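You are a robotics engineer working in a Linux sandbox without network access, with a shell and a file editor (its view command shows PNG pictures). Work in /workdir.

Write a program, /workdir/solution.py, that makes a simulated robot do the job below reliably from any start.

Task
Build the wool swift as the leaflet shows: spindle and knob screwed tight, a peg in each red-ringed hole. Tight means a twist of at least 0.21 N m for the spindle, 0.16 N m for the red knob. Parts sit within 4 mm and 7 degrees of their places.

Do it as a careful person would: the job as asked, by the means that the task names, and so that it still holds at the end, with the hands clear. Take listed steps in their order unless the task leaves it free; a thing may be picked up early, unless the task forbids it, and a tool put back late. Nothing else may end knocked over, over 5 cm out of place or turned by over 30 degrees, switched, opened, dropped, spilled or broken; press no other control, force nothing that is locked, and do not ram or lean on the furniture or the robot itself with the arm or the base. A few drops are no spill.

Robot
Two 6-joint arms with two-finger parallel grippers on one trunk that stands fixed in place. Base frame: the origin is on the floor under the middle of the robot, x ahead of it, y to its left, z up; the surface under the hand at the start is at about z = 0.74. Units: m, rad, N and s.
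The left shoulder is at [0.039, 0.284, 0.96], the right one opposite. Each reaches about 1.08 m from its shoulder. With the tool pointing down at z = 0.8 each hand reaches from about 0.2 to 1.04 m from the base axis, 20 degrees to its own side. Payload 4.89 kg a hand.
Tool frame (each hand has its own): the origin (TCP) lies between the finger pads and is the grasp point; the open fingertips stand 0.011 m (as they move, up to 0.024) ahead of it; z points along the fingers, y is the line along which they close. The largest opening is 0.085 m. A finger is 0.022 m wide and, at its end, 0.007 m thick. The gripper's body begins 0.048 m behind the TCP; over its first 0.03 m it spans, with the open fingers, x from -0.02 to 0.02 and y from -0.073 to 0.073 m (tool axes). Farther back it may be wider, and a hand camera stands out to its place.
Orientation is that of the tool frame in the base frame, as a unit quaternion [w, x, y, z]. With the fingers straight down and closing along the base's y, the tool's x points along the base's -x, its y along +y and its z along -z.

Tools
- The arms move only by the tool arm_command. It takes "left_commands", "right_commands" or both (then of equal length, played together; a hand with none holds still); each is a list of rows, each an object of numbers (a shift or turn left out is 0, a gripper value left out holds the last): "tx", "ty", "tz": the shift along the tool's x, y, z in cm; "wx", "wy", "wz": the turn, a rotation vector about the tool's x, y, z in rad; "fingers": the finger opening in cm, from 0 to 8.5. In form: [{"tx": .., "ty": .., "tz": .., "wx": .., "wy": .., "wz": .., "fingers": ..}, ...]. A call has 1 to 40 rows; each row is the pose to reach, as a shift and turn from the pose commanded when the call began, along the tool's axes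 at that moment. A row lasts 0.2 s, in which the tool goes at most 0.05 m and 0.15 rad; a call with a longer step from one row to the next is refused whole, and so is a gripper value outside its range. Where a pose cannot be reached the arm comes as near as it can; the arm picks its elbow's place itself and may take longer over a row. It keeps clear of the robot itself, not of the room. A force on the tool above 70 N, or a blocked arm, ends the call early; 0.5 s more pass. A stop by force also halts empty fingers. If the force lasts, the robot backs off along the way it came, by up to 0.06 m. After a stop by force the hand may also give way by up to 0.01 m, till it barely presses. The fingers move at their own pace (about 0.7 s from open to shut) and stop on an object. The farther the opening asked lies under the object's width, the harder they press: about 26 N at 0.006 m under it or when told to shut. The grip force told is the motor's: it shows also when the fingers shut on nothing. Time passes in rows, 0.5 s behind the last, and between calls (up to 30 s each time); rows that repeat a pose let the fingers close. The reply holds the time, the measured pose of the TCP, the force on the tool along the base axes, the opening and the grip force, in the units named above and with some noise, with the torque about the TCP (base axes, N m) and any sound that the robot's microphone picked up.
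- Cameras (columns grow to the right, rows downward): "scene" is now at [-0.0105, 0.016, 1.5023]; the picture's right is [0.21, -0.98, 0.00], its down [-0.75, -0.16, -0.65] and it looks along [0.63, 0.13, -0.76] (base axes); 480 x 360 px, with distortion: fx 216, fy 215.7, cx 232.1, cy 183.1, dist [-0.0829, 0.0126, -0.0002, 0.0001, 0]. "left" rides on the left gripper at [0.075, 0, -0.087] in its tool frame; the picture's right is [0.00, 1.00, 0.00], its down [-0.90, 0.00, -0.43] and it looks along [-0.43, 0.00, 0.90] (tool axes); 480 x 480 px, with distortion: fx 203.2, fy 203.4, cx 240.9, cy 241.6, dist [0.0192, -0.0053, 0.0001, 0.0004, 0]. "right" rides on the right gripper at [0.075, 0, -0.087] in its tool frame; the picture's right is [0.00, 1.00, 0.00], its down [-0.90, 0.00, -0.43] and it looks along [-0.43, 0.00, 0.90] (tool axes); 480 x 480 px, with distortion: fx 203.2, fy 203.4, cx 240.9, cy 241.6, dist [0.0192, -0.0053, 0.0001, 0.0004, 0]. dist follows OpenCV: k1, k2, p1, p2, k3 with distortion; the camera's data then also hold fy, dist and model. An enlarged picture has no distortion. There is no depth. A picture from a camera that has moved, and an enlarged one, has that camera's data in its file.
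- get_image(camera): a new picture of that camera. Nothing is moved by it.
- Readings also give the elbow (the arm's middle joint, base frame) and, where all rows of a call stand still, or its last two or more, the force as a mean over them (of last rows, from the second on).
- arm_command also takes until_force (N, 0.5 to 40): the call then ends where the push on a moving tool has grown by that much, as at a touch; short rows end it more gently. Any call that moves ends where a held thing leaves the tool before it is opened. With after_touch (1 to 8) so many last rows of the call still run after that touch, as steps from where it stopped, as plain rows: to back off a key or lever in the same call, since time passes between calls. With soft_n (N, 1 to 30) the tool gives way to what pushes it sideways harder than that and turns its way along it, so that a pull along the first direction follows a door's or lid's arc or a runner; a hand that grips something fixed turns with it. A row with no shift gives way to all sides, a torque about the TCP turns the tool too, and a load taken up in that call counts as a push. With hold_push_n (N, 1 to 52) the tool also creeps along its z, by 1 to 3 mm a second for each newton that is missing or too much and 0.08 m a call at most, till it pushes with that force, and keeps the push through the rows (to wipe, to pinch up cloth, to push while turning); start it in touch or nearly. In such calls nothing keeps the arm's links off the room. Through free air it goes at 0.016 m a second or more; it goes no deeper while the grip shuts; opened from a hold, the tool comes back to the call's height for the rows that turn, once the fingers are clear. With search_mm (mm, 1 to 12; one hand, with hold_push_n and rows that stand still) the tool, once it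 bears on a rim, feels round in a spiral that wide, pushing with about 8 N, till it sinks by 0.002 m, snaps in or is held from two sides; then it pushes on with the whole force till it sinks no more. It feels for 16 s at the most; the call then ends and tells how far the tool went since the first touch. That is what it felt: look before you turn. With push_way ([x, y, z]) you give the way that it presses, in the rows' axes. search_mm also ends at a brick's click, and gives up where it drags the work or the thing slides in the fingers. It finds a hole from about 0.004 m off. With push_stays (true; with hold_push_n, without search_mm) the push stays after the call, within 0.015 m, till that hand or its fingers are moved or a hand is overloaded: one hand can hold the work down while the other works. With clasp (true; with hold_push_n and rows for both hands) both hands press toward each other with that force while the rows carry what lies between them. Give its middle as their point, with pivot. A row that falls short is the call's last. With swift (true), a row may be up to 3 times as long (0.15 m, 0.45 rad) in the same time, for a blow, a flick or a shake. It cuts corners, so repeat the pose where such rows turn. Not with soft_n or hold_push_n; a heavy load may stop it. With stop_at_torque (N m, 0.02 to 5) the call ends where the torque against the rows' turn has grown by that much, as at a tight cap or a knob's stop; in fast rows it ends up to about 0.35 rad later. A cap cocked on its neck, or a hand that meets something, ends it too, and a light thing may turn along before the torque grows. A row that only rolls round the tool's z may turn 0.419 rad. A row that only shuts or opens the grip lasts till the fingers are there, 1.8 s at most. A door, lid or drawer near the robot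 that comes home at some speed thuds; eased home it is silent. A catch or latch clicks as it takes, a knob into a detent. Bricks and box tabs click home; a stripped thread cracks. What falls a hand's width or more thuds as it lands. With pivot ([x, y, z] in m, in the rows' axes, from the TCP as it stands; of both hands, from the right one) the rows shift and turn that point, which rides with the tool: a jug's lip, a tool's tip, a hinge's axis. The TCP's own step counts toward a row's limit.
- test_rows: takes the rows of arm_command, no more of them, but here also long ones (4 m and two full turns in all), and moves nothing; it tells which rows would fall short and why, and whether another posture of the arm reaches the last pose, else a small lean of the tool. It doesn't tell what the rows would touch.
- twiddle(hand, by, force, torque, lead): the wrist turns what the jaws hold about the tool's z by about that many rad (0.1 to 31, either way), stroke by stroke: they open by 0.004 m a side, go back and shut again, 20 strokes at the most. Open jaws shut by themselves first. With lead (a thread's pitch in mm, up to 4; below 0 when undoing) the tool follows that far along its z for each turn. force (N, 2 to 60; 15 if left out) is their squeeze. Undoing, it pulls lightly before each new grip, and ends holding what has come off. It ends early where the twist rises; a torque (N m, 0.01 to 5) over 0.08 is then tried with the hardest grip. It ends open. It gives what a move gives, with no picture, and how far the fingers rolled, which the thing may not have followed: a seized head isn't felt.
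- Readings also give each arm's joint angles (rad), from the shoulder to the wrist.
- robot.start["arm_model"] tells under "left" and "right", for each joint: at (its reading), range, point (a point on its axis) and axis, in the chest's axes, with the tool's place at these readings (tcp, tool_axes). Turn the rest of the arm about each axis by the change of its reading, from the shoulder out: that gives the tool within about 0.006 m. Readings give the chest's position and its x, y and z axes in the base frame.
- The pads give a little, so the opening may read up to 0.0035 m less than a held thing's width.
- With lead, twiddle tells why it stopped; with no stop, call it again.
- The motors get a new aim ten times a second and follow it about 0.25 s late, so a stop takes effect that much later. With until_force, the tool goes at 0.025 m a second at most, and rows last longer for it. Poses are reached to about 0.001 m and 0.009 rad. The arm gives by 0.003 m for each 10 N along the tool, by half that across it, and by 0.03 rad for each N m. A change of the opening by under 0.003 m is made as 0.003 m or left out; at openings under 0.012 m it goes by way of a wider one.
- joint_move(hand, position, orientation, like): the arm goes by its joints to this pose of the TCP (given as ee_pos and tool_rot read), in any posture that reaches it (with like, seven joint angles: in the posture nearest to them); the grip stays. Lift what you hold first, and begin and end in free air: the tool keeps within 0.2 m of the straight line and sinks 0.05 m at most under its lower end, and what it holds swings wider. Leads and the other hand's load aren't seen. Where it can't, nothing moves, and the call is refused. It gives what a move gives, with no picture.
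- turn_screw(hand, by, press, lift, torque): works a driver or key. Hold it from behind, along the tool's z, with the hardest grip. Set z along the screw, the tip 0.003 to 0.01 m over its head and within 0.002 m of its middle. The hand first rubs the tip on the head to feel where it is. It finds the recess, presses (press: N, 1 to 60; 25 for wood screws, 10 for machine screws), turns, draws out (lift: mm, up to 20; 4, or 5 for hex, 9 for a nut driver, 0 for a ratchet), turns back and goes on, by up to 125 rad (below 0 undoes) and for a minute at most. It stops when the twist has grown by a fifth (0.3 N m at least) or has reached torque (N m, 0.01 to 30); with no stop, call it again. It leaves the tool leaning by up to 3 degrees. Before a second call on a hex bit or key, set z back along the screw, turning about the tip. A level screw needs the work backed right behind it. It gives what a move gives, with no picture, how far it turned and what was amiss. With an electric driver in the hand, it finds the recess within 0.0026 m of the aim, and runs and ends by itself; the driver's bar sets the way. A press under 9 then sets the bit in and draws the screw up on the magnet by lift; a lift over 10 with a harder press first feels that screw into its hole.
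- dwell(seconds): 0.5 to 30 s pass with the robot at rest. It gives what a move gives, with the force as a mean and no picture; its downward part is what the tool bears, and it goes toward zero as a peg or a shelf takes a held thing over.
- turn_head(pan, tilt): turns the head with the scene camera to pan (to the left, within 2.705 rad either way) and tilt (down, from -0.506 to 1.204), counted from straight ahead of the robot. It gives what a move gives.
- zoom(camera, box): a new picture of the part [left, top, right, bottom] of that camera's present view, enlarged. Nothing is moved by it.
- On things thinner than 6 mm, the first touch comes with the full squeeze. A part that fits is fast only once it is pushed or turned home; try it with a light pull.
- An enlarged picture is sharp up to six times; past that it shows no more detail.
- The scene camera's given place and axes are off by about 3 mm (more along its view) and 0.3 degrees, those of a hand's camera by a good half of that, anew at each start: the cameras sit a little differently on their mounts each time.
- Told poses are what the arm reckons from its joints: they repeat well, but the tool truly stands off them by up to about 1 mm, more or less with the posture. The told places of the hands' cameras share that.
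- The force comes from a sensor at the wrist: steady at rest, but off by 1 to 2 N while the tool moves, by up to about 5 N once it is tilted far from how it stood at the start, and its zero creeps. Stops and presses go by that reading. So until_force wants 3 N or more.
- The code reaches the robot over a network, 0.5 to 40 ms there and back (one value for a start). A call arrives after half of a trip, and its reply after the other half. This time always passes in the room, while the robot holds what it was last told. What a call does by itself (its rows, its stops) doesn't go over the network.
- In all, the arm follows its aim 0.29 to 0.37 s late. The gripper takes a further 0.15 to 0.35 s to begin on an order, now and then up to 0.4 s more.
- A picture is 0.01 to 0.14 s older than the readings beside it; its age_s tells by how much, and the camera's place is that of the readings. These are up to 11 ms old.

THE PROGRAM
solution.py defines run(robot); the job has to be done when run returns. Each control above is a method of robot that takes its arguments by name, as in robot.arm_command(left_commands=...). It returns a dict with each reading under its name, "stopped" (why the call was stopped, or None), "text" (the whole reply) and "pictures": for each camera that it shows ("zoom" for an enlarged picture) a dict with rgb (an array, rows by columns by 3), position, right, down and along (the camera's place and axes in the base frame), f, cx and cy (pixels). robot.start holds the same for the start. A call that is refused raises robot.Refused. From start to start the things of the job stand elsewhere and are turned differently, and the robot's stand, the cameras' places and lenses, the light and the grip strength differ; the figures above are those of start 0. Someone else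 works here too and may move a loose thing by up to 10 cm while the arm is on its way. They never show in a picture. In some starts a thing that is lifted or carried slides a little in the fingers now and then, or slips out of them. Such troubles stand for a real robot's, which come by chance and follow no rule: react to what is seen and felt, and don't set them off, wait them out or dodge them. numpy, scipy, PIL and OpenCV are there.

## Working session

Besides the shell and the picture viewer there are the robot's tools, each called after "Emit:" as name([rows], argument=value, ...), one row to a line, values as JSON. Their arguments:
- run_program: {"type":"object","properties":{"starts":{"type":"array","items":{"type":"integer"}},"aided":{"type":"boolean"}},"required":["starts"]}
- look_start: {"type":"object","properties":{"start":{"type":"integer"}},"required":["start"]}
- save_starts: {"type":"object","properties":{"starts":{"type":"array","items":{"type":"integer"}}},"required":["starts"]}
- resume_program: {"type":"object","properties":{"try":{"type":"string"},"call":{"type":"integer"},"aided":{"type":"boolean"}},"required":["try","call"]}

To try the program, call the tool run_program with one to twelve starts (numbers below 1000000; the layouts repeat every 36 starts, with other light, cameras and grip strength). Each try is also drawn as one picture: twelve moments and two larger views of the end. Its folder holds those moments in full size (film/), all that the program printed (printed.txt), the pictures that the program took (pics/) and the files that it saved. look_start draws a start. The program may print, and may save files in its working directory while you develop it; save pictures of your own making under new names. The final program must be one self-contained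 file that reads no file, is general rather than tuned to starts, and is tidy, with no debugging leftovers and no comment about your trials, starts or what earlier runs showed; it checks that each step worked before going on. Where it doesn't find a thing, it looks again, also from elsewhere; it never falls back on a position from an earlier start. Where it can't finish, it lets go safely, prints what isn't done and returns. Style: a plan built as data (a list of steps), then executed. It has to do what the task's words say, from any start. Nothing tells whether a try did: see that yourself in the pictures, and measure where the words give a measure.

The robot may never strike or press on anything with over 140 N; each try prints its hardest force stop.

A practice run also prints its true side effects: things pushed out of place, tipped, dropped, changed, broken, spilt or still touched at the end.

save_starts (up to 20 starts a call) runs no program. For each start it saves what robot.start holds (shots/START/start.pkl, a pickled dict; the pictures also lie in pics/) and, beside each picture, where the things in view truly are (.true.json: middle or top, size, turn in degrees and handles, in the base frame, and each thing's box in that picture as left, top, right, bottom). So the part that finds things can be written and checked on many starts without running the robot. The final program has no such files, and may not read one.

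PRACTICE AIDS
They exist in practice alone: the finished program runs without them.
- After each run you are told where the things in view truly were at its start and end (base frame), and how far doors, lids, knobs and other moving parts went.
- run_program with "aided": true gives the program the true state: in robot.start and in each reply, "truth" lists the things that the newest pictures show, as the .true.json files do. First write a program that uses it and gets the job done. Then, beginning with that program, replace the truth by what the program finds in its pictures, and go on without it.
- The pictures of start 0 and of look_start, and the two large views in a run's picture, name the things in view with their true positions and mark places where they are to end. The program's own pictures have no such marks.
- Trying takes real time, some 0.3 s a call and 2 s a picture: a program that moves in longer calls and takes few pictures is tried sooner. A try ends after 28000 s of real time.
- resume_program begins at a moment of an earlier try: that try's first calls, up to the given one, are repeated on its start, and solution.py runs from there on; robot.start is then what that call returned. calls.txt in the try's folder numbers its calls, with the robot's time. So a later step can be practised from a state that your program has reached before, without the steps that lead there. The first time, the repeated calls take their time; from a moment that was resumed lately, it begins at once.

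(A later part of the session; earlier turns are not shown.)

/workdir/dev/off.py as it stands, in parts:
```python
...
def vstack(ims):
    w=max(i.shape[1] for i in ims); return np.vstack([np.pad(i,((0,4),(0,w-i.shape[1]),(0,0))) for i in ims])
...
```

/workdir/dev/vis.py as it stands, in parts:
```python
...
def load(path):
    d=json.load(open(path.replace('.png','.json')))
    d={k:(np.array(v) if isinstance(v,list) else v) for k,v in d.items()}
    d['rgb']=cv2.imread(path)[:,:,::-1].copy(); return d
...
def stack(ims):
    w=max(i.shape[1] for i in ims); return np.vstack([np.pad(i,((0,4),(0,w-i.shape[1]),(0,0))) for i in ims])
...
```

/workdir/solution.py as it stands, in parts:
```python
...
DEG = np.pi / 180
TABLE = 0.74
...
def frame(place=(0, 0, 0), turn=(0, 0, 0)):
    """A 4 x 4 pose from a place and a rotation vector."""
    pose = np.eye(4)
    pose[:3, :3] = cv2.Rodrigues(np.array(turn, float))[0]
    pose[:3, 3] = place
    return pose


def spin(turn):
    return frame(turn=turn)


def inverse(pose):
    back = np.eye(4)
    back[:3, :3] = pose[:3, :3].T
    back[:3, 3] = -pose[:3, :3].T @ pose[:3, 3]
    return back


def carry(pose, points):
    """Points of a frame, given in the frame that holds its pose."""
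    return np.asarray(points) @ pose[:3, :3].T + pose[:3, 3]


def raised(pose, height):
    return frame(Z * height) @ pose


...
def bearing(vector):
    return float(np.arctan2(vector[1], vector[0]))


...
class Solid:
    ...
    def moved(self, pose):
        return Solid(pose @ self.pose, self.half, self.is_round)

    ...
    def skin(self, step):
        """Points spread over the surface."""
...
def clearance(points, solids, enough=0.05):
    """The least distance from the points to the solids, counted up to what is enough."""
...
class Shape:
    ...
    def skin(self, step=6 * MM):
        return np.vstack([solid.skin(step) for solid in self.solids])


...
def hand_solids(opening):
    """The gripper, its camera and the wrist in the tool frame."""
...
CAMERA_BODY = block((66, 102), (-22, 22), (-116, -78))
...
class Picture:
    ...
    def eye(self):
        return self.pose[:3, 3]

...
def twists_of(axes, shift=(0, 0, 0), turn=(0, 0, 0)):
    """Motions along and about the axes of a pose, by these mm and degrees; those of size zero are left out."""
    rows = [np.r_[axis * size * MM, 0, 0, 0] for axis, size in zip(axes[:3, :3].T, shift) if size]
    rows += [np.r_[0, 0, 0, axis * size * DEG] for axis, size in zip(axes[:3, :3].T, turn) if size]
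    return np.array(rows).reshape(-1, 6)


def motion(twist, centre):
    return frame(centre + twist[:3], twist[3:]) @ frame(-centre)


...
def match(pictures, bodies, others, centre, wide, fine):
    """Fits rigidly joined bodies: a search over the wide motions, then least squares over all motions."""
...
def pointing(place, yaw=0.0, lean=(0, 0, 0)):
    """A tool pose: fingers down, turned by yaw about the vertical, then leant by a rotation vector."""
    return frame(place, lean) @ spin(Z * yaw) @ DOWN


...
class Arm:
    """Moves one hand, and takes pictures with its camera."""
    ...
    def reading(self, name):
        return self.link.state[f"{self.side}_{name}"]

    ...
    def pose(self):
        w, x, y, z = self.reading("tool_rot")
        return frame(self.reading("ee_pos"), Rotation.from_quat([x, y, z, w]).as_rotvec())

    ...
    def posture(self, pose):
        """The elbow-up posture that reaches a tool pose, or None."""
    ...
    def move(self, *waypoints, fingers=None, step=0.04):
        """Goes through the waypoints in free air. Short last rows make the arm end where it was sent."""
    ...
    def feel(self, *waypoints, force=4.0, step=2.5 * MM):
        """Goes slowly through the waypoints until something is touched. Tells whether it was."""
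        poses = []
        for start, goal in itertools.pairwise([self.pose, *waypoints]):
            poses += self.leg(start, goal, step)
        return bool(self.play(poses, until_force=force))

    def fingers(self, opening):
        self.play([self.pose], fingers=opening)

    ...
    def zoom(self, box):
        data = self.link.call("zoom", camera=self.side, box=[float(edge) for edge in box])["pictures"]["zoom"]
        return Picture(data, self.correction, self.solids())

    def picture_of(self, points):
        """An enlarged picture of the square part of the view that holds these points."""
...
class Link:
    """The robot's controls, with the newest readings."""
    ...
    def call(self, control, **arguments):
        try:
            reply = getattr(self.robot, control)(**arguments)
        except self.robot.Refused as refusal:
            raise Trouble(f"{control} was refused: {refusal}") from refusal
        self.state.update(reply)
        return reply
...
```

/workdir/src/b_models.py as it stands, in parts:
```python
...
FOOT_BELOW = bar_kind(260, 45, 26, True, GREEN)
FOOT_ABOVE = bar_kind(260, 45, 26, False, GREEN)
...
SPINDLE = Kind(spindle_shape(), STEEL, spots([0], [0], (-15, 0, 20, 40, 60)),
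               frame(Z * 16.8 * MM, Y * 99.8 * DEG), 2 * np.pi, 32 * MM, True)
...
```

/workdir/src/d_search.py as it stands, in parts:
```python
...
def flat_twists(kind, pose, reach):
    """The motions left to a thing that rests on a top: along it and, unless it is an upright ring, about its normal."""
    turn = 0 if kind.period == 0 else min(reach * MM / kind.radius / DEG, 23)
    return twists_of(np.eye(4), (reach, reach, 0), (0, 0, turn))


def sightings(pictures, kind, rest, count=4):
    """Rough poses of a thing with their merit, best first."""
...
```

```bash
cd /workdir; cat src/c_vision.py src/d_search.py
```

```text
# ---------------------------------------------------------------- pictures and edge matching

class Picture:
    """One picture with its camera's corrected pose and the solids of the hand that took it."""

    def __init__(self, data, correction, hand):
        self.told = frame(data["position"])
        self.told[:3, :3] = np.stack([data["right"], data["down"], data["along"]], -1)
        self.pose = self.told @ correction
        self.focal = float(data["f"])
        self.centre = np.array([data["cx"], data["cy"]], float)
        self.rgb = cv2.GaussianBlur(np.asarray(data["rgb"], np.float32) / 255, (0, 0), 0.8)
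        self.hand = hand

    @property
    def eye(self):
        return self.pose[:3, 3]

    def pixels(self, points):
        local = carry(inverse(self.pose), points)
        return self.focal * local[..., :2] / np.maximum(local[..., 2:], 1e-3) + self.centre

    def colours(self, pixels):
        maps = pixels.reshape(len(pixels), -1, 2).astype(np.float32)
        found = cv2.remap(self.rgb, maps, None, cv2.INTER_LINEAR, borderMode=cv2.BORDER_REPLICATE)
        return found.reshape(*pixels.shape[:-1], 3)

    def shows(self, points, own=(), others=()):
        """Which points lie in the picture, hidden neither by their own thing nor by anything else."""
        pixels = self.pixels(points)
        shown = ((pixels > 3) & (pixels < np.array(self.rgb.shape[1::-1]) - 4)).all(-1)
        for solids, margin in ((own, -0.25 * MM), (others, 0.8 * MM), (self.hand, 1.5 * MM)):
            for solid in solids:
                shown[shown] &= ~solid.hides(self.eye, points[shown], margin)
        return shown


class EdgeProfiles:
    """How strongly a picture changes across each visible stroke of a model, near where it is expected."""

    def __init__(self, picture, bodies, others, reach):
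        own = [solid.moved(pose) for shape, pose in bodies for solid in shape.solids]
        points, spans = [], []
        for shape, pose in bodies:
            strokes = shape.edges(carry(inverse(pose), picture.eye))
            points.append(carry(pose, strokes[:, 0]))
            spans.append(strokes[:, 1] @ pose[:3, :3].T)
        points, spans = np.vstack(points), np.vstack(spans)
        shown = picture.shows(points, own, others)
        self.picture, self.points = picture, points[shown]
        self.pixels = picture.pixels(self.points)
        along = picture.pixels(self.points + spans[shown]) - self.pixels
        self.normals = unit(along)[:, ::-1] * (1, -1)
        self.scale = picture.focal / np.linalg.norm(self.points - picture.eye, axis=-1)
        self.half = int(min(reach * self.scale.max(initial=0), 150)) + 4
        self.strength = np.zeros((len(self.points), 2 * self.half + 1), np.float32)
        if len(self.points):
            across = np.arange(-self.half - 1, self.half + 2)[None, :, None, None] * self.normals[:, None, None]
            taps = np.linspace(-0.8, 0.8, 5)[None, None, :, None] * along[:, None, None]
            colour = picture.colours(self.pixels[:, None, None] + across + taps).mean(2)
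            self.strength = np.linalg.norm(colour[:, 2:] - colour[:, :-2], axis=-1) / 2

    def shifts(self, twists, centre):
        """Pixels by which each stroke moves along its normal, for each small motion about a centre."""
        moves = twists[:, None, :3] + np.cross(twists[:, None, 3:], self.points - centre)
        moved = self.picture.pixels(self.points + moves * 0.01)
        return ((moved - self.pixels) * self.normals).sum(-1).T / 0.01

    def votes(self, shifts, slack):
        """For each column of shifts, the summed edge evidence within some slack of the shifted strokes."""
        evidence = self.strength / (self.strength + 0.03)
        width = 2 * int(round(slack * np.median(self.scale))) + 1
        evidence = cv2.blur(cv2.dilate(evidence, np.ones((1, width), np.uint8)), (width, 1))
        columns = np.clip(np.rint(shifts).astype(int) + self.half, 0, 2 * self.half)
        return np.take_along_axis(evidence, columns, 1).sum(0)

    def nearest(self, slack):
        """The offset in pixels of the best edge near each stroke, and the trust in it."""
        strength = self.strength
        offsets = np.arange(1 - self.half, self.half)
        left, middle, right = strength[:, :-2], strength[:, 1:-1], strength[:, 2:]
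        width = np.maximum(slack * self.scale, 1.2)[:, None]
        merit = (middle >= left) * (middle > right) * middle / (middle + 0.02) * np.exp(-0.5 * (offsets / width) ** 2)
        rows, best = np.arange(len(merit)), merit.argmax(1)
        left, middle, right = left[rows, best], middle[rows, best], right[rows, best]
        fraction = np.clip((right - left) / np.maximum(2 * (2 * middle - left - right), 1e-6), -0.5, 0.5)
        return offsets[best] + fraction, merit[rows, best]


def twists_of(axes, shift=(0, 0, 0), turn=(0, 0, 0)):
    """Motions along and about the axes of a pose, by these mm and degrees; those of size zero are left out."""
    rows = [np.r_[axis * size * MM, 0, 0, 0] for axis, size in zip(axes[:3, :3].T, shift) if size]
    rows += [np.r_[0, 0, 0, axis * size * DEG] for axis, size in zip(axes[:3, :3].T, turn) if size]
    return np.array(rows).reshape(-1, 6)


def motion(twist, centre):
    return frame(centre + twist[:3], twist[3:]) @ frame(-centre)


@dataclass
class Match:
    """The motion that brings a model onto the picture's edges, and the share of strokes that found one."""
    motion: np.ndarray
    support: float
    strokes: int


def match(pictures, bodies, others, centre, wide, fine):
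    """Fits rigidly joined bodies: a search over the wide motions, then least squares over all motions."""
    size = max(np.linalg.norm(carry(pose, np.array(shape.strokes)[:, 0]) - centre, axis=-1).max()
               for shape, pose in bodies)
    travels = np.linalg.norm(wide[:, :3], axis=-1) + size * np.linalg.norm(wide[:, 3:], axis=-1)

    def profiles(moved, reach):
        placed = [(shape, moved @ pose) for shape, pose in bodies]
        found = [EdgeProfiles(picture, placed, others, reach) for picture in pictures]
        return [each for each in found if len(each.points)]

    moved = np.eye(4)
    for share in (1.0, 0.22):
        slack = max(share * travels.max() / 20, 0.15 * MM)
        steps = [spread(-share, share, 2 * slack / travel) for travel in travels]
        grid = np.stack(np.meshgrid(*steps), -1).reshape(-1, len(wide))
        views = profiles(moved, share * travels.sum())
        if not views:
            return Match(np.eye(4), 0.0, 0)
        votes = sum(view.votes(view.shifts(wide, carry(moved, centre)) @ grid.T, slack) for view in views)
        best = grid[np.argmax(votes * (1 - 0.01 * (grid ** 2).sum(-1)))]
        moved = motion(best @ wide, carry(moved, centre)) @ moved

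    twists = np.vstack([wide, fine])
    total = np.zeros(len(twists))
    for slack in (0.9, 0.6, 0.4, 0.3, 0.3):
        views = profiles(moved, 3 * slack * MM)
        if not views:
            return Match(np.eye(4), 0.0, 0)
        shifts = np.vstack([view.shifts(twists, carry(moved, centre)) for view in views])
        offsets, trust = np.hstack([view.nearest(slack * MM) for view in views])
        weighted = shifts.T * trust / 1.5 ** 2
        step = np.linalg.solve(weighted @ shifts + np.eye(len(twists)), weighted @ offsets - total)
        total += step
        moved = motion(step @ twists, carry(moved, centre)) @ moved
    return Match(moved, float(np.mean(trust > 0.25)), len(trust))


def mount_correction(pictures, shape, pose, others):
    """How the camera truly sits, from pictures of one resting part taken with the hand turned differently."""
    mount_sizes, part_twists = ((2.5, 2.5, 2.5), (0.25, 0.25, 0.25)), twists_of(np.eye(4), (9, 9, 0.3), (0, 0, 3))
    lying = twists_of(np.eye(4), (7, 7, 0), (0, 0, 2))
    centre = pose[:3, 3]
    rows, offsets, trusts, correction = [], [], [], inverse(pictures[0].told) @ pictures[0].pose
    for picture in pictures:
        found = match([picture], [(shape, pose)], others, centre, lying, twists_of(np.eye(4), (0, 0, 3), (0.3, 0.3, 0)))
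        if found.support < 0.5:
            continue
        view = EdgeProfiles(picture, [(shape, found.motion @ pose)], others, MM)
        offset, trust = view.nearest(0.3 * MM)
        expected = picture.pixels(carry(inverse(found.motion), view.points))
        offsets.append(offset + ((view.pixels - expected) * view.normals).sum(-1))
        trusts.append(trust)
        rows.append(np.hstack([-view.shifts(twists_of(picture.pose, *mount_sizes), picture.eye),
                               view.shifts(part_twists, centre)]))
    if len(rows) < 3:
        raise Trouble("too few good pictures to check the camera's mount")
    shifts, offsets = np.vstack(rows), np.hstack(offsets)
    weighted = shifts.T * np.hstack(trusts) / 3.0 ** 2
    step = np.linalg.solve(weighted @ shifts + np.eye(shifts.shape[1]), weighted @ offsets)
    return correction @ motion(step[:6] @ twists_of(np.eye(4), *mount_sizes), np.zeros(3))


# ---------------------------------------------------------------- finding things anywhere on the table

def likeness(rgb, colour):
    """How well colours agree with a colour's spans, from 0 to 1."""
    red, green, blue = np.moveaxis(rgb + 0.02, -1, 0)
    miss = 0.0
    for value, (low, high), soft in zip((np.log(red / green), np.log(blue / green), green), colour, (0.05, 0.04, 0.12)):
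        miss = miss + ((value - np.clip(value, low, high)) / soft) ** 2
    return np.exp(-miss)


def colour_share(pictures, kind, pose, others=()):
    """How well the visible spots of a thing show its colour."""
    points = carry(pose, kind.spots)
    found = [likeness(picture.colours(picture.pixels(points)[None])[0], kind.colour)[picture.shows(points, (), others)]
             for picture in pictures]
    found = np.hstack(found)
    return float(found.mean()) if len(found) else 0.5


class TopView:
    """Pictures merged into a view from above of one level: its colours and its edges in eight directions."""
    CELL = 3 * MM
    LOW, HIGH = np.array([0.15, -0.66]), np.array([1.2, 1.08])

    def __init__(self, pictures, height):
        cells = np.rint((self.HIGH - self.LOW) / self.CELL).astype(int)
        xs, ys = (low + (np.arange(2 * count) - 0.5) * self.CELL / 2 for low, count in zip(self.LOW, cells))
        fine = np.stack([*np.meshgrid(xs, ys, indexing="ij"), np.full((len(xs), len(ys)), height)], -1)
        self.steepness = np.zeros(cells, np.float32)
        self.rgb = np.zeros((*cells, 3), np.float32)
        self.edges = np.zeros((8, *cells), np.float32)
        for picture in pictures:
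            self.add(picture, fine, tuple(cells[::-1]))

    def add(self, picture, fine, size):
        sparse = fine[2::4, 2::4]
        shown = picture.shows(sparse.reshape(-1, 3)).reshape(sparse.shape[:2]).astype(np.uint8)
        steepness = cv2.erode(shown, np.ones((3, 3), np.uint8)) * unit(picture.eye - sparse)[..., 2]
        steepness = cv2.resize(steepness.astype(np.float32), size, interpolation=cv2.INTER_NEAREST)
        better = steepness > self.steepness
        rgb = picture.colours(picture.pixels(fine))
        down, across = (cv2.Sobel(rgb, cv2.CV_32F, *order) / 8 for order in ((0, 1), (1, 0)))
        xx, yy, xy = (down ** 2).sum(-1), (across ** 2).sum(-1), (down * across).sum(-1)
        size_of_change = np.sqrt(np.hypot(xx - yy, 2 * xy))
        direction = np.arctan2(2 * xy, xx - yy) / 2
        for index in range(8):
            agreement = np.maximum(np.cos(2 * (direction - index * np.pi / 8)), 0) ** 2
            evidence = cv2.dilate(agreement * size_of_change / (size_of_change + 0.04), np.ones((3, 3), np.uint8))
            self.edges[index][better] = cv2.resize(evidence, size, interpolation=cv2.INTER_AREA)[better]
        self.rgb[better] = cv2.resize(rgb, size, interpolation=cv2.INTER_AREA)[better]
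        self.steepness = np.maximum(self.steepness, steepness)

    def candidates(self, kind, rest, count):
        """The most likely poses of a thing that rests so, best first."""
        eye = carry(inverse(rest), Z * 9.0)
        strokes = kind.shape.edges(eye)
        for solid in kind.shape.solids:
            strokes = strokes[~solid.hides(eye, strokes[:, 0], -0.3 * MM)]
        heights = carry(rest, strokes[:, 0])[:, 2]
        strokes = strokes[np.abs(heights - level_of(kind, rest)) < 11 * MM]
        strokes = strokes[np.linspace(0, len(strokes) - 1, min(len(strokes), 70)).astype(int)]
        rim = int(kind.radius / self.CELL) + 3
        layers = np.pad(np.vstack([self.edges, likeness(self.rgb, kind.colour)[None].astype(np.float32)]),
                        ((0, 0), (rim, rim), (rim, rim)))
        rows, columns = self.steepness.shape

        def mean_under(points, layer_numbers):
            total = np.zeros((rows, columns), np.float32)
            for (row, column), layer in zip(np.rint(points[:, :2] / self.CELL).astype(int) + rim, layer_numbers):
                total += layers[layer, row:row + rows, column:column + columns]
            return total / len(points)

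        best, best_yaw = np.zeros((2, rows, columns), np.float32)
        for yaw in spread(0, kind.period, 5 * MM / kind.radius)[:-1]:
            pose = spin(Z * yaw) @ rest
            spans = strokes[:, 1] @ pose[:3, :3].T
            directions = np.rint(np.arctan2(spans[:, 1], spans[:, 0]) / (np.pi / 8) + 4).astype(int) % 8
            score = (mean_under(carry(pose, strokes[:, 0]), directions)
                     * (0.15 + mean_under(carry(pose, kind.spots), itertools.repeat(8))))
            best_yaw[score > best] = yaw
            best = np.maximum(best, score)
        poses = []
        for _ in range(count):
            row, column = np.unravel_index(best.argmax(), best.shape)
            poses.append(frame((*(self.LOW + self.CELL * np.array([row, column])), 0), Z * best_yaw[row, column]) @ rest)
            cv2.circle(best, (int(column), int(row)), max(4, int(0.4 * kind.radius / self.CELL)), 0.0, -1)
        return poses

    def front_edge(self):
        """Where the table ends toward the robot: the nearest strong step from floor colours to the bluer top."""
        red, green, blue = np.moveaxis(self.rgb + 0.02, -1, 0)
        ys = self.LOW[1] + self.CELL * np.arange(red.shape[1])
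        seen = (self.steepness > 0) & (ys > -0.3) & (ys < 0.7)
        rows = np.flatnonzero((seen.sum(1) > 100) & (self.LOW[0] + self.CELL * np.arange(len(red)) < 0.6))
        blueness = np.array([np.median(np.log(blue / red)[row, seen[row]]) for row in rows])
        rises = np.array([np.median(blueness[i:i + 5]) - np.median(blueness[max(i - 5, 0):i]) for i in range(3, len(rows) - 5)])
        strong = np.flatnonzero(rises > 0.07)
        first = strong[0] + 3 + np.argmax(np.diff(blueness)[strong[0] + 2:strong[0] + 8]) if len(strong) else 3
        return float(self.LOW[0] + self.CELL * rows[first])


def level_of(kind, rest):
    """The height at which a resting thing shows its outline best."""
    return float(carry(rest, kind.spots)[:, 2].mean())


def flat_twists(kind, pose, reach):
    """The motions left to a thing that rests on a top: along it and, unless it is an upright ring, about its normal."""
    turn = 0 if kind.period == 0 else min(reach * MM / kind.radius / DEG, 23)
    return twists_of(np.eye(4), (reach, reach, 0), (0, 0, turn))


def sightings(pictures, kind, rest, count=4):
    """Rough poses of a thing with their merit, best first."""
    found = []
    for pose in TopView(pictures, level_of(kind, rest)).candidates(kind, rest, count):
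        near = [picture for picture in pictures if picture.shows(carry(pose, kind.spots)).any()]
        fit = match(near, [(kind.shape, pose)], [], pose[:3, 3], flat_twists(kind, pose, 6), twists_of(np.eye(4), (0, 0, 1.5)))
        pose = fit.motion @ pose
        found.append((fit.support * colour_share(near or pictures, kind, pose), pose))
    return sorted(found, key=lambda each: -each[0])
```

```bash
cd /workdir; cat src/e_arm.py; cat dev/off.py; cat dev/e5.py; cat dev/m7.py; cat dev/mont.py; ls dev runs
```

```text
# ---------------------------------------------------------------- one arm

DOWN = spin(Y * np.pi)
ROW_KEYS = ("tx", "ty", "tz", "wx", "wy", "wz")


def pointing(place, yaw=0.0, lean=(0, 0, 0)):
    """A tool pose: fingers down, turned by yaw about the vertical, then leant by a rotation vector."""
    return frame(place, lean) @ spin(Z * yaw) @ DOWN


@dataclass
class Posture:
    """The arm's joints from the wrist to the elbow, its heading, its wrist's roll and the reach to spare."""
    joints: np.ndarray
    heading: float
    roll: float
    spare: float


class Arm:
    """Moves one hand, and takes pictures with its camera."""

    def __init__(self, link, side):
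        self.link, self.side = link, side
        model = link.state["arm_model"][side]
        points = np.array(model["point"]) + link.state["chest position"]
        across = np.array(model["axis"][1])
        self.base = points[0]
        self.offset = (points[5] - self.base) @ across
        self.upper, self.fore = (np.linalg.norm(np.cross(points[b] - points[a], across)) for a, b in ((1, 3), (3, 4)))
        self.wrist = np.linalg.norm(points[6, :2] - points[5, :2])
        self.length = points[5, 2] - self.pose[2, 3]
        self.roll_limit = model["range"][6][1] - 0.08
        self.outward = np.sign(self.base[1])
        first = link.state["pictures"][side]
        self.lens = np.array([first["f"], first["cx"], first["cy"], *first["rgb"].shape[1::-1]], float)
        self.mount = inverse(self.pose) @ Picture(first, np.eye(4), []).told
        self.correction = np.eye(4)
        self.held = None
        self.grasp = None

    def reading(self, name):
        return self.link.state[f"{self.side}_{name}"]

    @property
    def pose(self):
        w, x, y, z = self.reading("tool_rot")
        return frame(self.reading("ee_pos"), Rotation.from_quat([x, y, z, w]).as_rotvec())

    @property
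    def opening(self):
        return float(self.reading("grip_width"))

    def posture(self, pose):
        """The elbow-up posture that reaches a tool pose, or None."""
        fingers = pose[:3, 2]
        last = pose[:3, 3] - self.length * fingers
        span = np.linalg.norm((last - self.base)[:2])
        if span < 0.3:
            return None
        heading = bearing(last - self.base) - np.arcsin(self.offset / span)
        ahead = np.array([np.cos(heading), np.sin(heading), 0])
        across = np.cross(Z, ahead)
        link = unit(np.cross(fingers, across))
        middle = last - self.wrist * link
        first = middle - self.offset * across
        reach = np.linalg.norm(first - self.base)
        spare = self.upper + self.fore - reach
        roll = float(np.arctan2(np.cross(pose[:3, 0], -link) @ fingers, -link @ pose[:3, 0]))
        if spare < 2 * MM or reach < 0.2 or abs(roll) > self.roll_limit or abs(fingers @ across) > 0.9:
            return None
        lift = np.arccos((self.upper ** 2 + reach ** 2 - self.fore ** 2) / (2 * self.upper * reach))
        elbow = self.base + self.upper * carry(spin(-across * lift), (first - self.base) / reach)
        return Posture(np.array([last, middle, first, elbow]), heading, roll, spare)

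    def between(self, start, end, shares):
        """Poses on the straight way, with the wrist rolling the way round that its joint allows."""
        def parts(pose):
            lean = swing(-Z, pose[:3, 2])
            yaw = bearing(-(spin(-lean) @ pose)[:3, 0])
            posture = self.posture(pose)
            near = posture.heading + posture.roll if posture else bearing(pose[:3, 3] - self.base)
            return np.r_[pose[:3, 3], lean, near + wrapped(yaw - near)]
        first, second = parts(start), parts(end)
        if callable(shares):
            change = second - first
            shares = shares(np.linalg.norm(change[:3]), np.linalg.norm(change[3:6]) + abs(change[6]))
        mixes = [first + share * (second - first) for share in shares]
        return [pointing(mix[:3], mix[6], mix[3:6]) for mix in mixes]

    def leg(self, start, end, step):
        def shares(distance, angle):
            count = int(np.ceil(max(distance / step, angle / 0.13, 1)))
            return np.arange(1, count + 1) / count
        return self.between(start, end, shares)

    def play(self, poses, fingers=None, **options):
        """Sends poses as rows, in as many calls as they need. Tells why the arm was stopped, if it was."""
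        base = self.pose
        while poses:
            rows = []
            for pose in poses[:40]:
                change = inverse(base) @ pose
                turn = turn_of(change)
                if np.linalg.norm(turn) > 2.9:
                    break
                rows.append(dict(zip(ROW_KEYS, np.r_[change[:3, 3] * 100, turn].tolist())))
                if fingers is not None:
                    rows[-1]["fingers"] = 100 * min(fingers, 85 * MM)
            stopped = self.link.call("arm_command", **{f"{self.side}_commands": rows}, **options)["stopped"]
            if stopped:
                return stopped
            base, poses = poses[len(rows) - 1], poses[len(rows):]
        return None

    def move(self, *waypoints, fingers=None, step=0.04):
        """Goes through the waypoints in free air. Short last rows make the arm end where it was sent."""
        end = waypoints[-1]
        before = waypoints[-2] if len(waypoints) > 1 else self.pose
        back = before[:3, 3] - end[:3, 3]
        back = unit(back) if np.linalg.norm(back) > 6 * MM else Z
        near = frame(back * 6 * MM) @ end
        poses = []
        for start, goal in itertools.pairwise([self.pose, *waypoints[:-1], near]):
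            poses += self.leg(start, goal, step)
        stopped = self.play(poses + [frame(back * 3 * MM) @ end, end, end], fingers)
        if stopped:
            raise Trouble(f"the {self.side} arm was stopped on its way: {stopped}")
        if gap(self.pose, end) > 0.02:
            raise Trouble(f"the {self.side} arm fell short of its goal")

    def feel(self, *waypoints, force=4.0, step=2.5 * MM):
        """Goes slowly through the waypoints until something is touched. Tells whether it was."""
        poses = []
        for start, goal in itertools.pairwise([self.pose, *waypoints]):
            poses += self.leg(start, goal, step)
        return bool(self.play(poses, until_force=force))

    def fingers(self, opening):
        self.play([self.pose], fingers=opening)

    def solids(self):
        return [solid.moved(self.pose) for solid in hand_solids(self.opening)]

    def zoom(self, box):
        data = self.link.call("zoom", camera=self.side, box=[float(edge) for edge in box])["pictures"]["zoom"]
        return Picture(data, self.correction, self.solids())

    def picture_of(self, points):
        """An enlarged picture of the square part of the view that holds these points."""
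        local = carry(inverse(self.pose @ self.mount), points)
        size = self.lens[3:]
        pixels = np.clip(self.lens[0] * local[:, :2] / np.maximum(local[:, 2:], 0.02) + self.lens[1:3], 0, size)
        low, high = pixels.min(0), pixels.max(0)
        half = np.clip((high - low).max() / 2, size.min() / 12, size.min() / 2 - 8)
        middle = np.clip((low + high) / 2, half, size - half)
        return self.zoom([*(middle - half), *(middle + half)])


class Link:
    """The robot's controls, with the newest readings."""

    def __init__(self, robot):
        self.robot = robot
        self.state = dict(robot.start)

    def call(self, control, **arguments):
        try:
            reply = getattr(self.robot, control)(**arguments)
        except self.robot.Refused as refusal:
            raise Trouble(f"{control} was refused: {refusal}") from refusal
        self.state.update(reply)
        return reply
import glob,pickle,json,sys,time
import numpy as np
np.set_printoptions(precision=4,suppress=True,linewidth=200)
def source():
    return ''.join(open(f).read() for f in sorted(glob.glob('/workdir/src/*.py')))
G={'__name__':'__main__'}
exec(compile(source(),'solution','exec'),G)
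globals().update({k:v for k,v in G.items() if not k.startswith('__')})
def truth(s):
    T={}
    for f in glob.glob(f'/workdir/shots/{s}/pics/*.true.json'):
        for t in json.load(open(f))['things']: T[(t['name'],tuple(t['centre']))]=t
    return list(T.values())
def survey(s):
    out=pickle.load(open(f'/workdir/runs/007_start{s}/survey.pkl','rb'))
    return [Picture(d,np.eye(4),[x.moved(p) for x in hand_solids(w)]) for side,d,p,w in out]
STARTS=[1,2,3,4,5,6,8,10,12,14,16,17]
def u8(a): return (np.clip(a,0,1)*255).astype(np.uint8)
def save(p,im): cv2.imwrite(p,np.ascontiguousarray(im[:,:,::-1]))
def vstack(ims):
    w=max(i.shape[1] for i in ims); return np.vstack([np.pad(i,((0,4),(0,w-i.shape[1]),(0,0))) for i in ims])
def hstack(ims):
    h=max(i.shape[0] for i in ims); return np.hstack([np.pad(i,((0,h-i.shape[0]),(0,4),(0,0))) for i in ims])
def grid(ims,c): return vstack([hstack(ims[i:i+c]) for i in range(0,len(ims),c)])
import pickle
def run(robot):
    link=Link(robot); arms=[Arm(link,s) for s in('left','right')]
    out=[]
    for arm,y in zip(arms,(0.5,-0.15)):
        for x,lean in((0.5,0),(0.8,-10*DEG)):
            goal=pointing((x,y,1.06),0,Y*lean)
            arm.move(goal)
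            e=inverse(goal)@arm.pose
            p=arm.posture(arm.pose)
            print(arm.side,np.round(e[:3,3]*1000,1),np.round(turn_of(e)*1000,1),np.round(p.joints[3],3),arm.reading('elbow'),round(p.roll,3),arm.reading('joint angles')[-1])
            for box in([0,25,245,270],[235,25,480,270]):
                r=link.call('zoom',camera=arm.side,box=box)
                out.append((arm.side,r['pictures']['zoom'],arm.pose,arm.opening))
        arm.move(pointing((0.4,0.65*arm.outward,1.06)))
    pickle.dump(out,open('survey.pkl','wb'))
from off import *
K={'lower foot':FOOT_BELOW,'upper foot':FOOT_ABOVE,'dark arm':ARM_BELOW,'pale arm':ARM_ABOVE,'spindle':SPINDLE,'parts board':BOARD,'red knob':KNOB,'wooden spacer':SPACER,'bearing ring':BEARING,'brass collar':COLLAR,'leaflet':LEAFLET}
for s in map(int,sys.argv[1:]):
    pics=survey(s); T={t['name']:t for t in truth(s)}
    t0=time.time(); print('start',s,'front',round(TopView(pics,0.74).front_edge(),3),round(time.time()-t0,1))
    for n,k in K.items():
        t0=time.time()
        rest=raised(k.rest,0.764 if k in () or n in('red knob','wooden spacer','bearing ring','brass collar') else 0.74)
        f=sightings(pics,k,rest)
        o=[]
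        for m,p in f[:3]:
            c=carry(p,Z*0.025) if n=='spindle' else p[:3,3]
            e=np.linalg.norm((c-T[n]['centre'])[:2])*1000 if n in T and n!='leaflet' else -1
            o.append(f'{m:.2f}/{e:.0f}' if e>=0 else f'{m:.2f} {np.round(c,3)} {bearing(p[:3,0])/DEG:.0f}')
        print(f'  {n:14s}',*o,f'{time.time()-t0:.1f}s')
import sys
from PIL import Image, ImageDraw
def mont(files,out,cols=3,scale=1.0,label=True):
    ims=[Image.open(f).convert('RGB') for f in files]
    w=int(max(i.width for i in ims)*scale);h=int(max(i.height for i in ims)*scale)
    rows=(len(ims)+cols-1)//cols
    M=Image.new('RGB',(w*cols,h*rows))
    for k,(i,f) in enumerate(zip(ims,files)):
        i=i.resize((int(i.width*scale),int(i.height*scale)),Image.LANCZOS)
        if label:
            d=ImageDraw.Draw(i); t='/'.join(f.split('/')[-3:]); d.rectangle([0,0,6*len(t),11],fill=(0,0,0)); d.text((1,0),t,fill=(255,255,0))
        M.paste(i,((k%cols)*w,(k//cols)*h))
    M.save(out)
if __name__=='__main__':
    mont(sys.argv[4:],sys.argv[1],int(sys.argv[2]),float(sys.argv[3]))
dev:
a.png
b.png
c.png
e1.py
e2.py
e3.py
e4.py
e5.py
lay.py
lay2.py
m1.py
m2.py
m3.py
m4.py
m5.py
m6.py
m7.py
mont.py
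off.py
vis.py
x.sh
xlib.py

runs:
001_start0
003_start0
004_start0
005_start0
006_start4
007_start1
007_start10
007_start12
007_start14
007_start16
007_start17
007_start2
007_start3
007_start4
007_start5
007_start6
007_start8
```

View /workdir/start0/pics/000_scene.png

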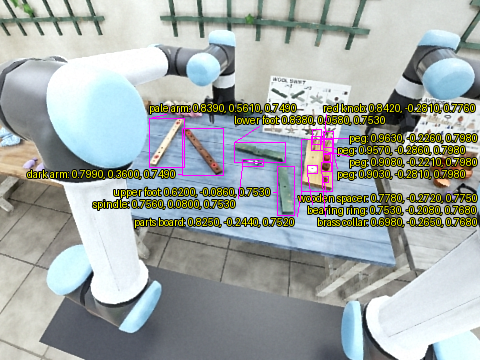

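```bash
cd /workdir; cat dev/lay.py; python3 - <<'E'
import json,glob
for t in json.load(open('shots/4/pics/000_scene.true.json'))['things']: print(t)
E
ls runs/006_start4 runs/006_start4/pics; cat runs/006_start4/calls.txt | head -30; cat dev/e4.py
```

```text
import json,glob,sys
for s in range(36):
    T={}
    fs=glob.glob(f'shots/{s}/pics/*.true.json')
    if not fs: continue
    for f in fs:
        for t in json.load(open(f))['things']:
            T[(t['name'],tuple(t['centre']))]=t
    print('start',s)
    for k,t in T.items():
        print('   ',t['name'],t['centre'],t['size'],t['yaw'],t['tilt'], {a:b for a,b in t.items() if a not in('name','centre','size','yaw','tilt','box','foot_top_z')} or '')
{'name': 'lower foot', 'centre': [0.877, 0.241, 0.753], 'size': [0.26, 0.045, 0.026], 'yaw': 4.0, 'tilt': 0, 'foot_top_z': [0.74, 0.766], 'box': [214, 134, 233, 176]}
{'name': 'upper foot', 'centre': [0.79, 0.098, 0.753], 'size': [0.26, 0.045, 0.026], 'yaw': -180.0, 'tilt': 0, 'foot_top_z': [0.74, 0.766], 'box': [243, 149, 263, 196]}
{'name': 'wooden spacer', 'centre': [0.605, -0.204, 0.775], 'size': [0.036, 0.038, 0.022], 'yaw': -96.0, 'tilt': 0, 'foot_top_z': [0.764, 0.786], 'box': [324, 208, 337, 220]}
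{'name': 'bearing ring', 'centre': [0.581, -0.139, 0.768], 'size': [0.04, 0.042, 0.009], 'yaw': -96.0, 'tilt': 0, 'foot_top_z': [0.764, 0.773], 'box': [305, 212, 318, 223]}
{'name': 'dark arm', 'centre': [0.804, 0.368, 0.749], 'size': [0.4, 0.036, 0.018], 'yaw': -12.0, 'tilt': 0, 'foot_top_z': [0.74, 0.758], 'box': [164, 135, 217, 195]}
{'name': 'pale arm', 'centre': [0.755, 0.572, 0.749], 'size': [0.4, 0.036, 0.018], 'yaw': -16.0, 'tilt': 0, 'foot_top_z': [0.74, 0.758], 'box': [109, 136, 177, 195]}
{'name': 'brass collar', 'centre': [0.525, -0.196, 0.768], 'size': [0.025, 0.026, 0.009], 'yaw': -96.0, 'tilt': 0, 'foot_top_z': [0.764, 0.773], 'box': [324, 229, 333, 237]}
{'name': 'peg', 'centre': [0.79, -0.161, 0.798], 'size': [0.019, 0.019, 0.101], 'yaw': -96.0, 'tilt': 0, 'foot_top_z': [0.748, 0.849], 'box': [314, 162, 323, 179]}
{'name': 'peg', 'centre': [0.784, -0.22, 0.798], 'size': [0.019, 0.019, 0.101], 'yaw': -96.0, 'tilt': 0, 'foot_top_z': [0.748, 0.849], 'box': [330, 165, 339, 183]}
{'name': 'peg', 'centre': [0.736, -0.155, 0.798], 'size': [0.019, 0.019, 0.101], 'yaw': -96.0, 'tilt': 0, 'foot_top_z': [0.748, 0.849], 'box': [313, 171, 322, 190]}
{'name': 'peg', 'centre': [0.73, -0.215, 0.798], 'size': [0.019, 0.019, 0.101], 'yaw': -96.0, 'tilt': 0, 'foot_top_z': [0.748, 0.849], 'box': [329, 174, 339, 192]}
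{'name': 'spindle', 'centre': [0.552, 0.122, 0.753], 'size': [0.032, 0.032, 0.106], 'yaw': 122.0, 'tilt': 100, 'foot_top_z': [0.728, 0.777], 'box': [223, 207, 251, 221]}
{'name': 'red knob', 'centre': [0.669, -0.214, 0.776], 'size': [0.034, 0.034, 0.025], 'yaw': -96.0, 'tilt': 0, 'foot_top_z': [0.764, 0.789], 'box': [327, 196, 337, 206]}
{'name': 'parts board', 'centre': [0.653, -0.177, 0.752], 'size': [0.13, 0.32, 0.024], 'yaw': -96.0, 'tilt': 0, 'foot_top_z': [0.74, 0.764], 'box': [297, 172, 340, 249]}
runs/006_start4:
calls.txt
film
film.png
pics
printed.txt
solution.py

runs/006_start4/pics:
000_left.json
000_left.png
000_right.json
000_right.png
000_scene.json
000_scene.png
011_zoom.json
011_zoom.png
015_zoom.json
015_zoom.png
024_zoom.json
024_zoom.png
031_zoom.json
031_zoom.png
032_zoom.json
032_zoom.png
034_zoom.json
034_zoom.png
1 1.9 s arm_command
2 5.0 s arm_command
3 7.0 s arm_command
4 8.5 s arm_command
5 10.4 s arm_command
6 11.4 s dwell
7 13.2 s arm_command
8 15.3 s arm_command
9 15.3 s zoom
10 18.8 s arm_command
11 21.9 s arm_command
12 21.9 s zoom
13 24.0 s arm_command
14 26.0 s arm_command
15 28.9 s arm_command
16 30.2 s arm_command
17 31.4 s arm_command
18 33.5 s arm_command
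19 33.5 s zoom
20 35.2 s arm_command
21 37.1 s arm_command
22 39.4 s arm_command
23 41.1 s arm_command
24 41.1 s zoom
25 41.1 s zoom
26 45.0 s arm_command
27 45.0 s zoom
def run(robot):
    x=X(robot)
    T={t['name']:t for t in x.truth}
    pegs=sorted([t['centre'] for t in x.thing('peg')])
    print(pegs)
    x.go('right',[0.5,-0.5,1.05],down(0))
    x.go('right',np.array(pegs[1])*[1,1,0]+[0,0,0.92],down(0.7),fingers=0.035,hold=1)
    x.by('right',np.array([0,0,-0.92+0.849+0.002]),step=0.01)
    x.grip('right',0); x.show('right','peg')
    r=x.by('right',np.array([0,0,0.025]),step=0.005); x.show('right','lift')
    x.call('dwell',seconds=0.5);x.show('right','lift')
    x.by('right',np.array([0,0,0.12]),step=0.02)
    x.go('right',[0.6,-0.1,1.0],down(0),hold=1); x.show('right')
    P=x.pose('right')[0]+[0,0,-0.045]
    x.zoom_at('right',P,0.04)
    R=down(-np.pi/2,0.444-np.pi/2)
    x.go('left',[0.6,0.3,1.05],down(-np.pi/2))
    x.go('left',P+[0,0.2,0]-R@CAM,R,hold=2)
    x.zoom_at('left',P,0.06)
    x.go('right',np.array(pegs[1])*[1,1,0]+[0,0,1.0],down(0.7),hold=1)
    x.by('right',np.array([0,0,-0.12]),step=0.02)
    x.by('right',np.array([0,0,-0.032]),step=0.003,until_force=4); x.show('right')
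    x.grip('right',0.04); x.by('right',np.array([0,0,0.1]))
    K=np.array(T['red knob']['centre'])
    x.go('right',K+[0,0,0.17],down(0),fingers=0.05,hold=1)
    x.zoom_at('right',K,0.03)
    x.go('right',K+[0,0,0.022],down(0),hold=1); x.grip('right',0); x.show('right','knob')
    x.by('right',np.array([0,0,0.15]),step=0.02)
    x.go('right',[0.6,-0.1,0.98],down(0),hold=1); x.show('right')
    x.zoom_at('left',[0.6,-0.1,0.958],0.03)
    x.zoom_at('right',[0.6,-0.1,0.958],0.03)
    x.go('right',[0.6,-0.1,0.96],Rx(np.pi/2)@down(0),hold=1); x.show('right')
    x.zoom_at('left',[0.6,-0.07,0.96],0.03)
```

```bash
cd /workdir; cat > dev/dbg.py <<'E'


import pickle
np.set_printoptions(precision=4,suppress=True,linewidth=200)
def show(arm,tag=''):
    s=arm.link.state
    print(f"{tag:10s} t={s['time_s']:.0f} p={np.round(arm.pose[:3,3]*1000,1)} F={np.round(arm.reading('contact_force'),1)} T={np.round(arm.reading('torque'),3)} w={arm.opening*1000:.1f} g={arm.reading('grasp_force')} stop={s.get('stopped')}")
def tru(link,name):
    return [t for t in link.state['truth'] if t['name']==name]
def look_at(arm,point,r=0.06):
    return arm.picture_of(np.array(point)+np.array(list(itertools.product((-r,r),(-r,r),(0,)))))
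E
cat > dev/e6.py <<'E'
def run(robot):
    link=Link(robot); L,R=[Arm(link,s) for s in('left','right')]
    T={t['name']:t for t in link.state['truth']}
    R.move(pointing((0.4,-0.65,1.06)))
    site=np.array([0.45,0.28,0.753])
    def pick(c,yaw,dz,op):
        L.move(pointing((*c[:2],0.9),yaw),fingers=op)
        L.move(pointing((*c[:2],dz),yaw)); L.fingers(0); show(L,'grip')
        L.move(pointing((*c[:2],0.84),yaw)); link.call('dwell',seconds=1); show(L,'lift')
    pick(T['lower foot']['centre'],4*DEG,0.766,0.07)
    L.move(pointing((*site[:2],0.84),45*DEG),pointing((*site[:2],0.775),45*DEG))
    L.feel(pointing((*site[:2],0.76),45*DEG)); show(L,'put')
    L.fingers(0.07); L.move(raised(L.pose,0.1))
    look_at(L,site); print(tru(link,'lower foot'))
    c=np.array(T['upper foot']['centre'])-X*0.04
    pick(c,0,0.770,0.07)
    g=site+carry(spin(-Z*45*DEG),-X*0.04)
    L.move(pointing((*g[:2],0.84),-45*DEG),pointing((*g[:2],0.80),-45*DEG)); look_at(L,site)
    L.feel(pointing((*g[:2],0.765),-45*DEG)); show(L,'lap'); print(link.state['text'])
    L.feel(pointing((*g[:2],0.765),-45*DEG),force=15); show(L,'lap')
    L.fingers(0.07); L.move(raised(L.pose,0.1))
    look_at(L,site); print(tru(link,'lower foot'),tru(link,'upper foot'))
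    c=np.array(T['spindle']['centre'])
    L.move(pointing((c[0]-0.02,c[1],0.93),0))
    p=look_at(L,c,0.09)
    m,sp=sightings([p],SPINDLE,raised(SPINDLE.rest,TABLE))[0]
    print(m,sp)
    for k in range(2):
        f=match([p],[(SPINDLE.shape,sp)],[],sp[:3,3],flat_twists(SPINDLE,sp,3),twists_of(np.eye(4),(0,0,1)))
        sp=f.motion@sp; print(f.support,sp[:3,3],bearing(sp[:3,2])/DEG)
E
cat src/*.py dev/dbg.py dev/e6.py > solution.py
```

```text
(no output)
```

Emit:
run_program(starts=[4], aided=true)

```text
start 4: the program ran to its end; ended at 47 s after 25 calls; force stops 0; side effects: none; picture: runs/008_start4/film.png
truly, at the start (base frame, m): lower foot middle [0.877, 0.241, 0.753], turned 4.0 degrees; upper foot middle [0.79, 0.098, 0.753], turned -180.0 degrees; wooden spacer middle [0.605, -0.204, 0.775], turned -96.0 degrees; bearing ring middle [0.581, -0.139, 0.768], turned -96.0 degrees; dark arm middle [0.804, 0.368, 0.749], turned -12.0 degrees; pale arm middle [0.755, 0.572, 0.749], turned -16.0 degrees; brass collar middle [0.525, -0.196, 0.768], turned -96.0 degrees; peg middle [0.79, -0.161, 0.798], turned -96.0 degrees; peg middle [0.784, -0.22, 0.798], turned -96.0 degrees; peg middle [0.736, -0.155, 0.798], turned -96.0 degrees; peg middle [0.73, -0.215, 0.798], turned -96.0 degrees; spindle middle [0.552, 0.122, 0.753], turned 122.0 degrees; red knob middle [0.669, -0.214, 0.776], turned -96.0 degrees; parts board middle [0.653, -0.177, 0.752], turned -96.0 degrees
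truly, at the end (base frame, m): lower foot middle [0.45, 0.28, 0.753], turned 45.0 degrees; upper foot middle [0.45, 0.28, 0.753], turned 135.0 degrees; wooden spacer middle [0.605, -0.204, 0.775], turned -96.0 degrees; bearing ring middle [0.581, -0.139, 0.768], turned -96.0 degrees; dark arm middle [0.804, 0.368, 0.749], turned -12.0 degrees; pale arm middle [0.755, 0.572, 0.749], turned -16.0 degrees; brass collar middle [0.525, -0.196, 0.768], turned -96.0 degrees; peg middle [0.79, -0.161, 0.798], turned -96.0 degrees; peg middle [0.784, -0.22, 0.798], turned -96.0 degrees; peg middle [0.736, -0.155, 0.798], turned -96.0 degrees; peg middle [0.73, -0.215, 0.798], turned -96.0 degrees; spindle middle [0.552, 0.122, 0.753], turned 122.0 degrees; red knob middle [0.669, -0.214, 0.776], turned -96.0 degrees; parts board middle [0.653, -0.177, 0.752], turned -96.0 degrees; lavender basket middle [0.67, -0.795, 0.775], turned -90.0 degrees; sieve plate middle [0.61, -0.88, 0.752], turned -90.0 degrees
 by as much as was asked; the commanded pose now lies on the row's line, as far along as the tool got
[{'name': 'lower foot', 'centre': [0.449, 0.279, 0.753], 'size': [0.26, 0.045, 0.026], 'yaw': 45.0, 'tilt': 0, 'foot_top_z': [0.74, 0.766]}]
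grip       t=30 p=[750.   97.7 769.8] F=[0.5 0.5 0.4] T=[-0.06  0.04  0.04] w=45.3 g=40.1 stop=None
lift       t=33 p=[750.1  97.8 840.5] F=[ 1.4  0.2 -1.7] T=[-0.02  0.28  0.  ] w=45.3 g=39.6 stop=None
lap        t=39 p=[422.2 309.3 781.9] F=[ 0.3  0.5 -1.8] T=[-0.02  0.1   0.  ] w=45.3 g=40.1 stop=stopped in row 10 (left hand): the force on the tool changed by as much as was asked; the commanded pose now lies on the row's line, as far along as the tool got
time_s: 39.3
left_ee_pos: [0.4222, 0.3093, 0.7819]
left_tool_rot: [-0.002, 0.384, 0.923, -0.002]
left_contact_force: [0.3, 0.5, -1.8]
left_torque: [-0.02, 0.1, 0.0]
left_grip_width: 0.0453
left_grasp_force: 40.1
left_joint angles: [-0.066, 0.197, 0.0, 2.491, 2.683, 1.569, -0.855]
left_elbow: [0.1439, 0.4191, 1.3769]
right_ee_pos: [0.3997, -0.65, 1.0601]
right_tool_rot: [0.0, 0.0, 1.0, 0.0]
right_contact_force: [0.0, 0.3, -0.1]
right_torque: [-0.05, 0.0, -0.01]
right_grip_width: 0.0853
right_grasp_force: 0.0
right_joint angles: [-0.927, -0.232, 0.0, 1.986, 1.754, 1.571, -0.927]
right_elbow: [0.007, -0.338, 1.3739]
left joints allow a turn about the tool's z of: [2.094, -3.84]
chest position: [0.0, 0.0, 0.96]
chest axes: [[1.0, 0.0, 0.0], [0.0, 1.0, 0.0], [0.0, 0.0, 1.0]]
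head pan, tilt: [0.211, 0.803]
stopped in row 10 (left hand): the force on the tool changed by as much as was asked; the commanded pose now lies on the row's line, as far along as the tool got
lap        t=41 p=[421.8 309.2 781.4] F=[ 0.9  0.4 -1.3] T=[-0.01  0.16 -0.01] w=45.3 g=39.8 stop=stopped in row 5 (left hand): the force on the tool changed by as much as was asked; the commanded pose now lies on the row's line, as far along as the tool got
[{'name': 'lower foot', 'centre': [0.45, 0.28, 0.753], 'size': [0.26, 0.045, 0.026], 'yaw': 45.0, 'tilt': 0, 'foot_top_z': [0.74, 0.766]}] [{'name': 'upper foot', 'centre': [0.45, 0.28, 0.753], 'size': [0.26, 0.045, 0.026], 'yaw': 135.0, 'tilt': 0, 'foot_top_z': [0.74, 0.766]}]
0.8552631578947368 [[ 0.0905 -0.8471 -0.5237  0.5643]
 [-0.1442 -0.5315  0.8347  0.0978]
 [-0.9854  0.     -0.1702  0.7553]
 [ 0.      0.      0.      1.    ]]
0.8552631578947368 [0.5644 0.0978 0.755 ] 122.10669402057594
0.8552631578947368 [0.5644 0.0978 0.7548] 122.11051424368009
```

```bash
cd /workdir; cat > dev/e7.py <<'E'
def run(robot):
    robot.start.setdefault('arm_model',START['arm_model'])
    link=Link(robot); link.state={**START,**{}}
    L,R=[Arm(link,s) for s in('left','right')]
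    link.call('dwell',seconds=0.5)
    site=np.array([0.45,0.28,0.753])
    feet=[s.moved(frame(site,Z*a*DEG)) for k,a in((FOOT_BELOW,45),(FOOT_ABOVE,135)) for s in k.shape.solids]
    sp=frame((0.5644,0.0978,TABLE),Z*122.1*DEG)@SPINDLE.rest
    # vertical pick on the wheel, put down with the long end toward -x
    g=pointing(sp[:3,3]+Z*0.010,122.1*DEG)
    L.move(raised(g,0.05),fingers=0.055); L.move(g); L.fingers(0); show(L,'wheel')
    grasp=inverse(sp)@g
    sp=frame((0.58,0.05,TABLE),Z*180*DEG)@SPINDLE.rest
    g2=sp@grasp
    L.move(raised(g,0.03),raised(g2,0.03),raised(g2,0.006)); L.feel(raised(g2,-0.003)); show(L,'laid'); L.fingers(0.05)
    L.move(raised(g2,0.1)); p=look_at(L,sp[:3,3],0.09)
    f=match([p],[(SPINDLE.shape,sp)],[],sp[:3,3],flat_twists(SPINDLE,sp,5),twists_of(np.eye(4),(0,0,1)))
    print(f.support,(f.motion@sp)[:3,3],bearing((f.motion@sp)[:3,2])/DEG, tru(link,'spindle'))
    # part frame: x points down when lying. tool z = -z turned by beta toward +x; tool x toward -z/-x
    beta=45*DEG
    tz=np.array([np.sin(beta),0,-np.cos(beta)]); tx=np.array([-np.cos(beta),0,-np.sin(beta)])
    grasp=np.eye(4); grasp[:3,:3]=np.stack([tx,np.cross(tz,tx),tz],-1); grasp[:3,3]=Z*0.028-tz*0.020
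    g=sp@grasp
    pts=carry(g,np.vstack([s.skin(0.005) for s in hand_solids(0.03)+[CAMERA_BODY]]))
    print('low',pts[:,2].min(),clearance(pts,feet),L.posture(g))
    back=g@frame(-Z*0.04)
    L.move(raised(back,0.08),fingers=0.03); L.move(back); look_at(L,sp[:3,3],0.06); L.move(g@frame(-Z*0.008)); L.feel(g); show(L,'at'); L.fingers(0); show(L,'shaft')
    L.move(raised(g,0.1)); L.zoom([120,120,360,400])
    for yaw in range(0,360,45):
        up=frame((0.45,0.28,0.781),Z*yaw*DEG)@grasp
        po=L.posture(up); print(yaw,None if po is None else (round(po.roll,2),round(po.spare,2)),up[:3,2])
E
python3 - <<'E'
import pickle,base64,zlib,numpy as np
s=pickle.load(open('/workdir/shots/4/start.pkl','rb'))
print(s.keys())
s={k:v for k,v in s.items() if k not in('text','truth')}
for c in s['pictures'].values(): c['rgb']=np.zeros_like(c['rgb'])
open('/workdir/dev/start4.py','w').write("import base64,zlib\nSTART=pickle.loads(zlib.decompress(base64.b64decode(%r)))\n"%base64.b64encode(zlib.compress(pickle.dumps(s))))
E
cat src/*.py dev/dbg.py dev/start4.py dev/e7.py > solution.py
```

```text
dict_keys(['stopped', 'text', 'time_s', 'left_ee_pos', 'left_tool_rot', 'left_contact_force', 'left_torque', 'left_grip_width', 'left_grasp_force', 'left_joint angles', 'left_elbow', 'right_ee_pos', 'right_tool_rot', 'right_contact_force', 'right_torque', 'right_grip_width', 'right_grasp_force', 'right_joint angles', 'right_elbow', 'chest position', 'chest axes', 'head pan, tilt', 'pictures', 'arm_model'])
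```

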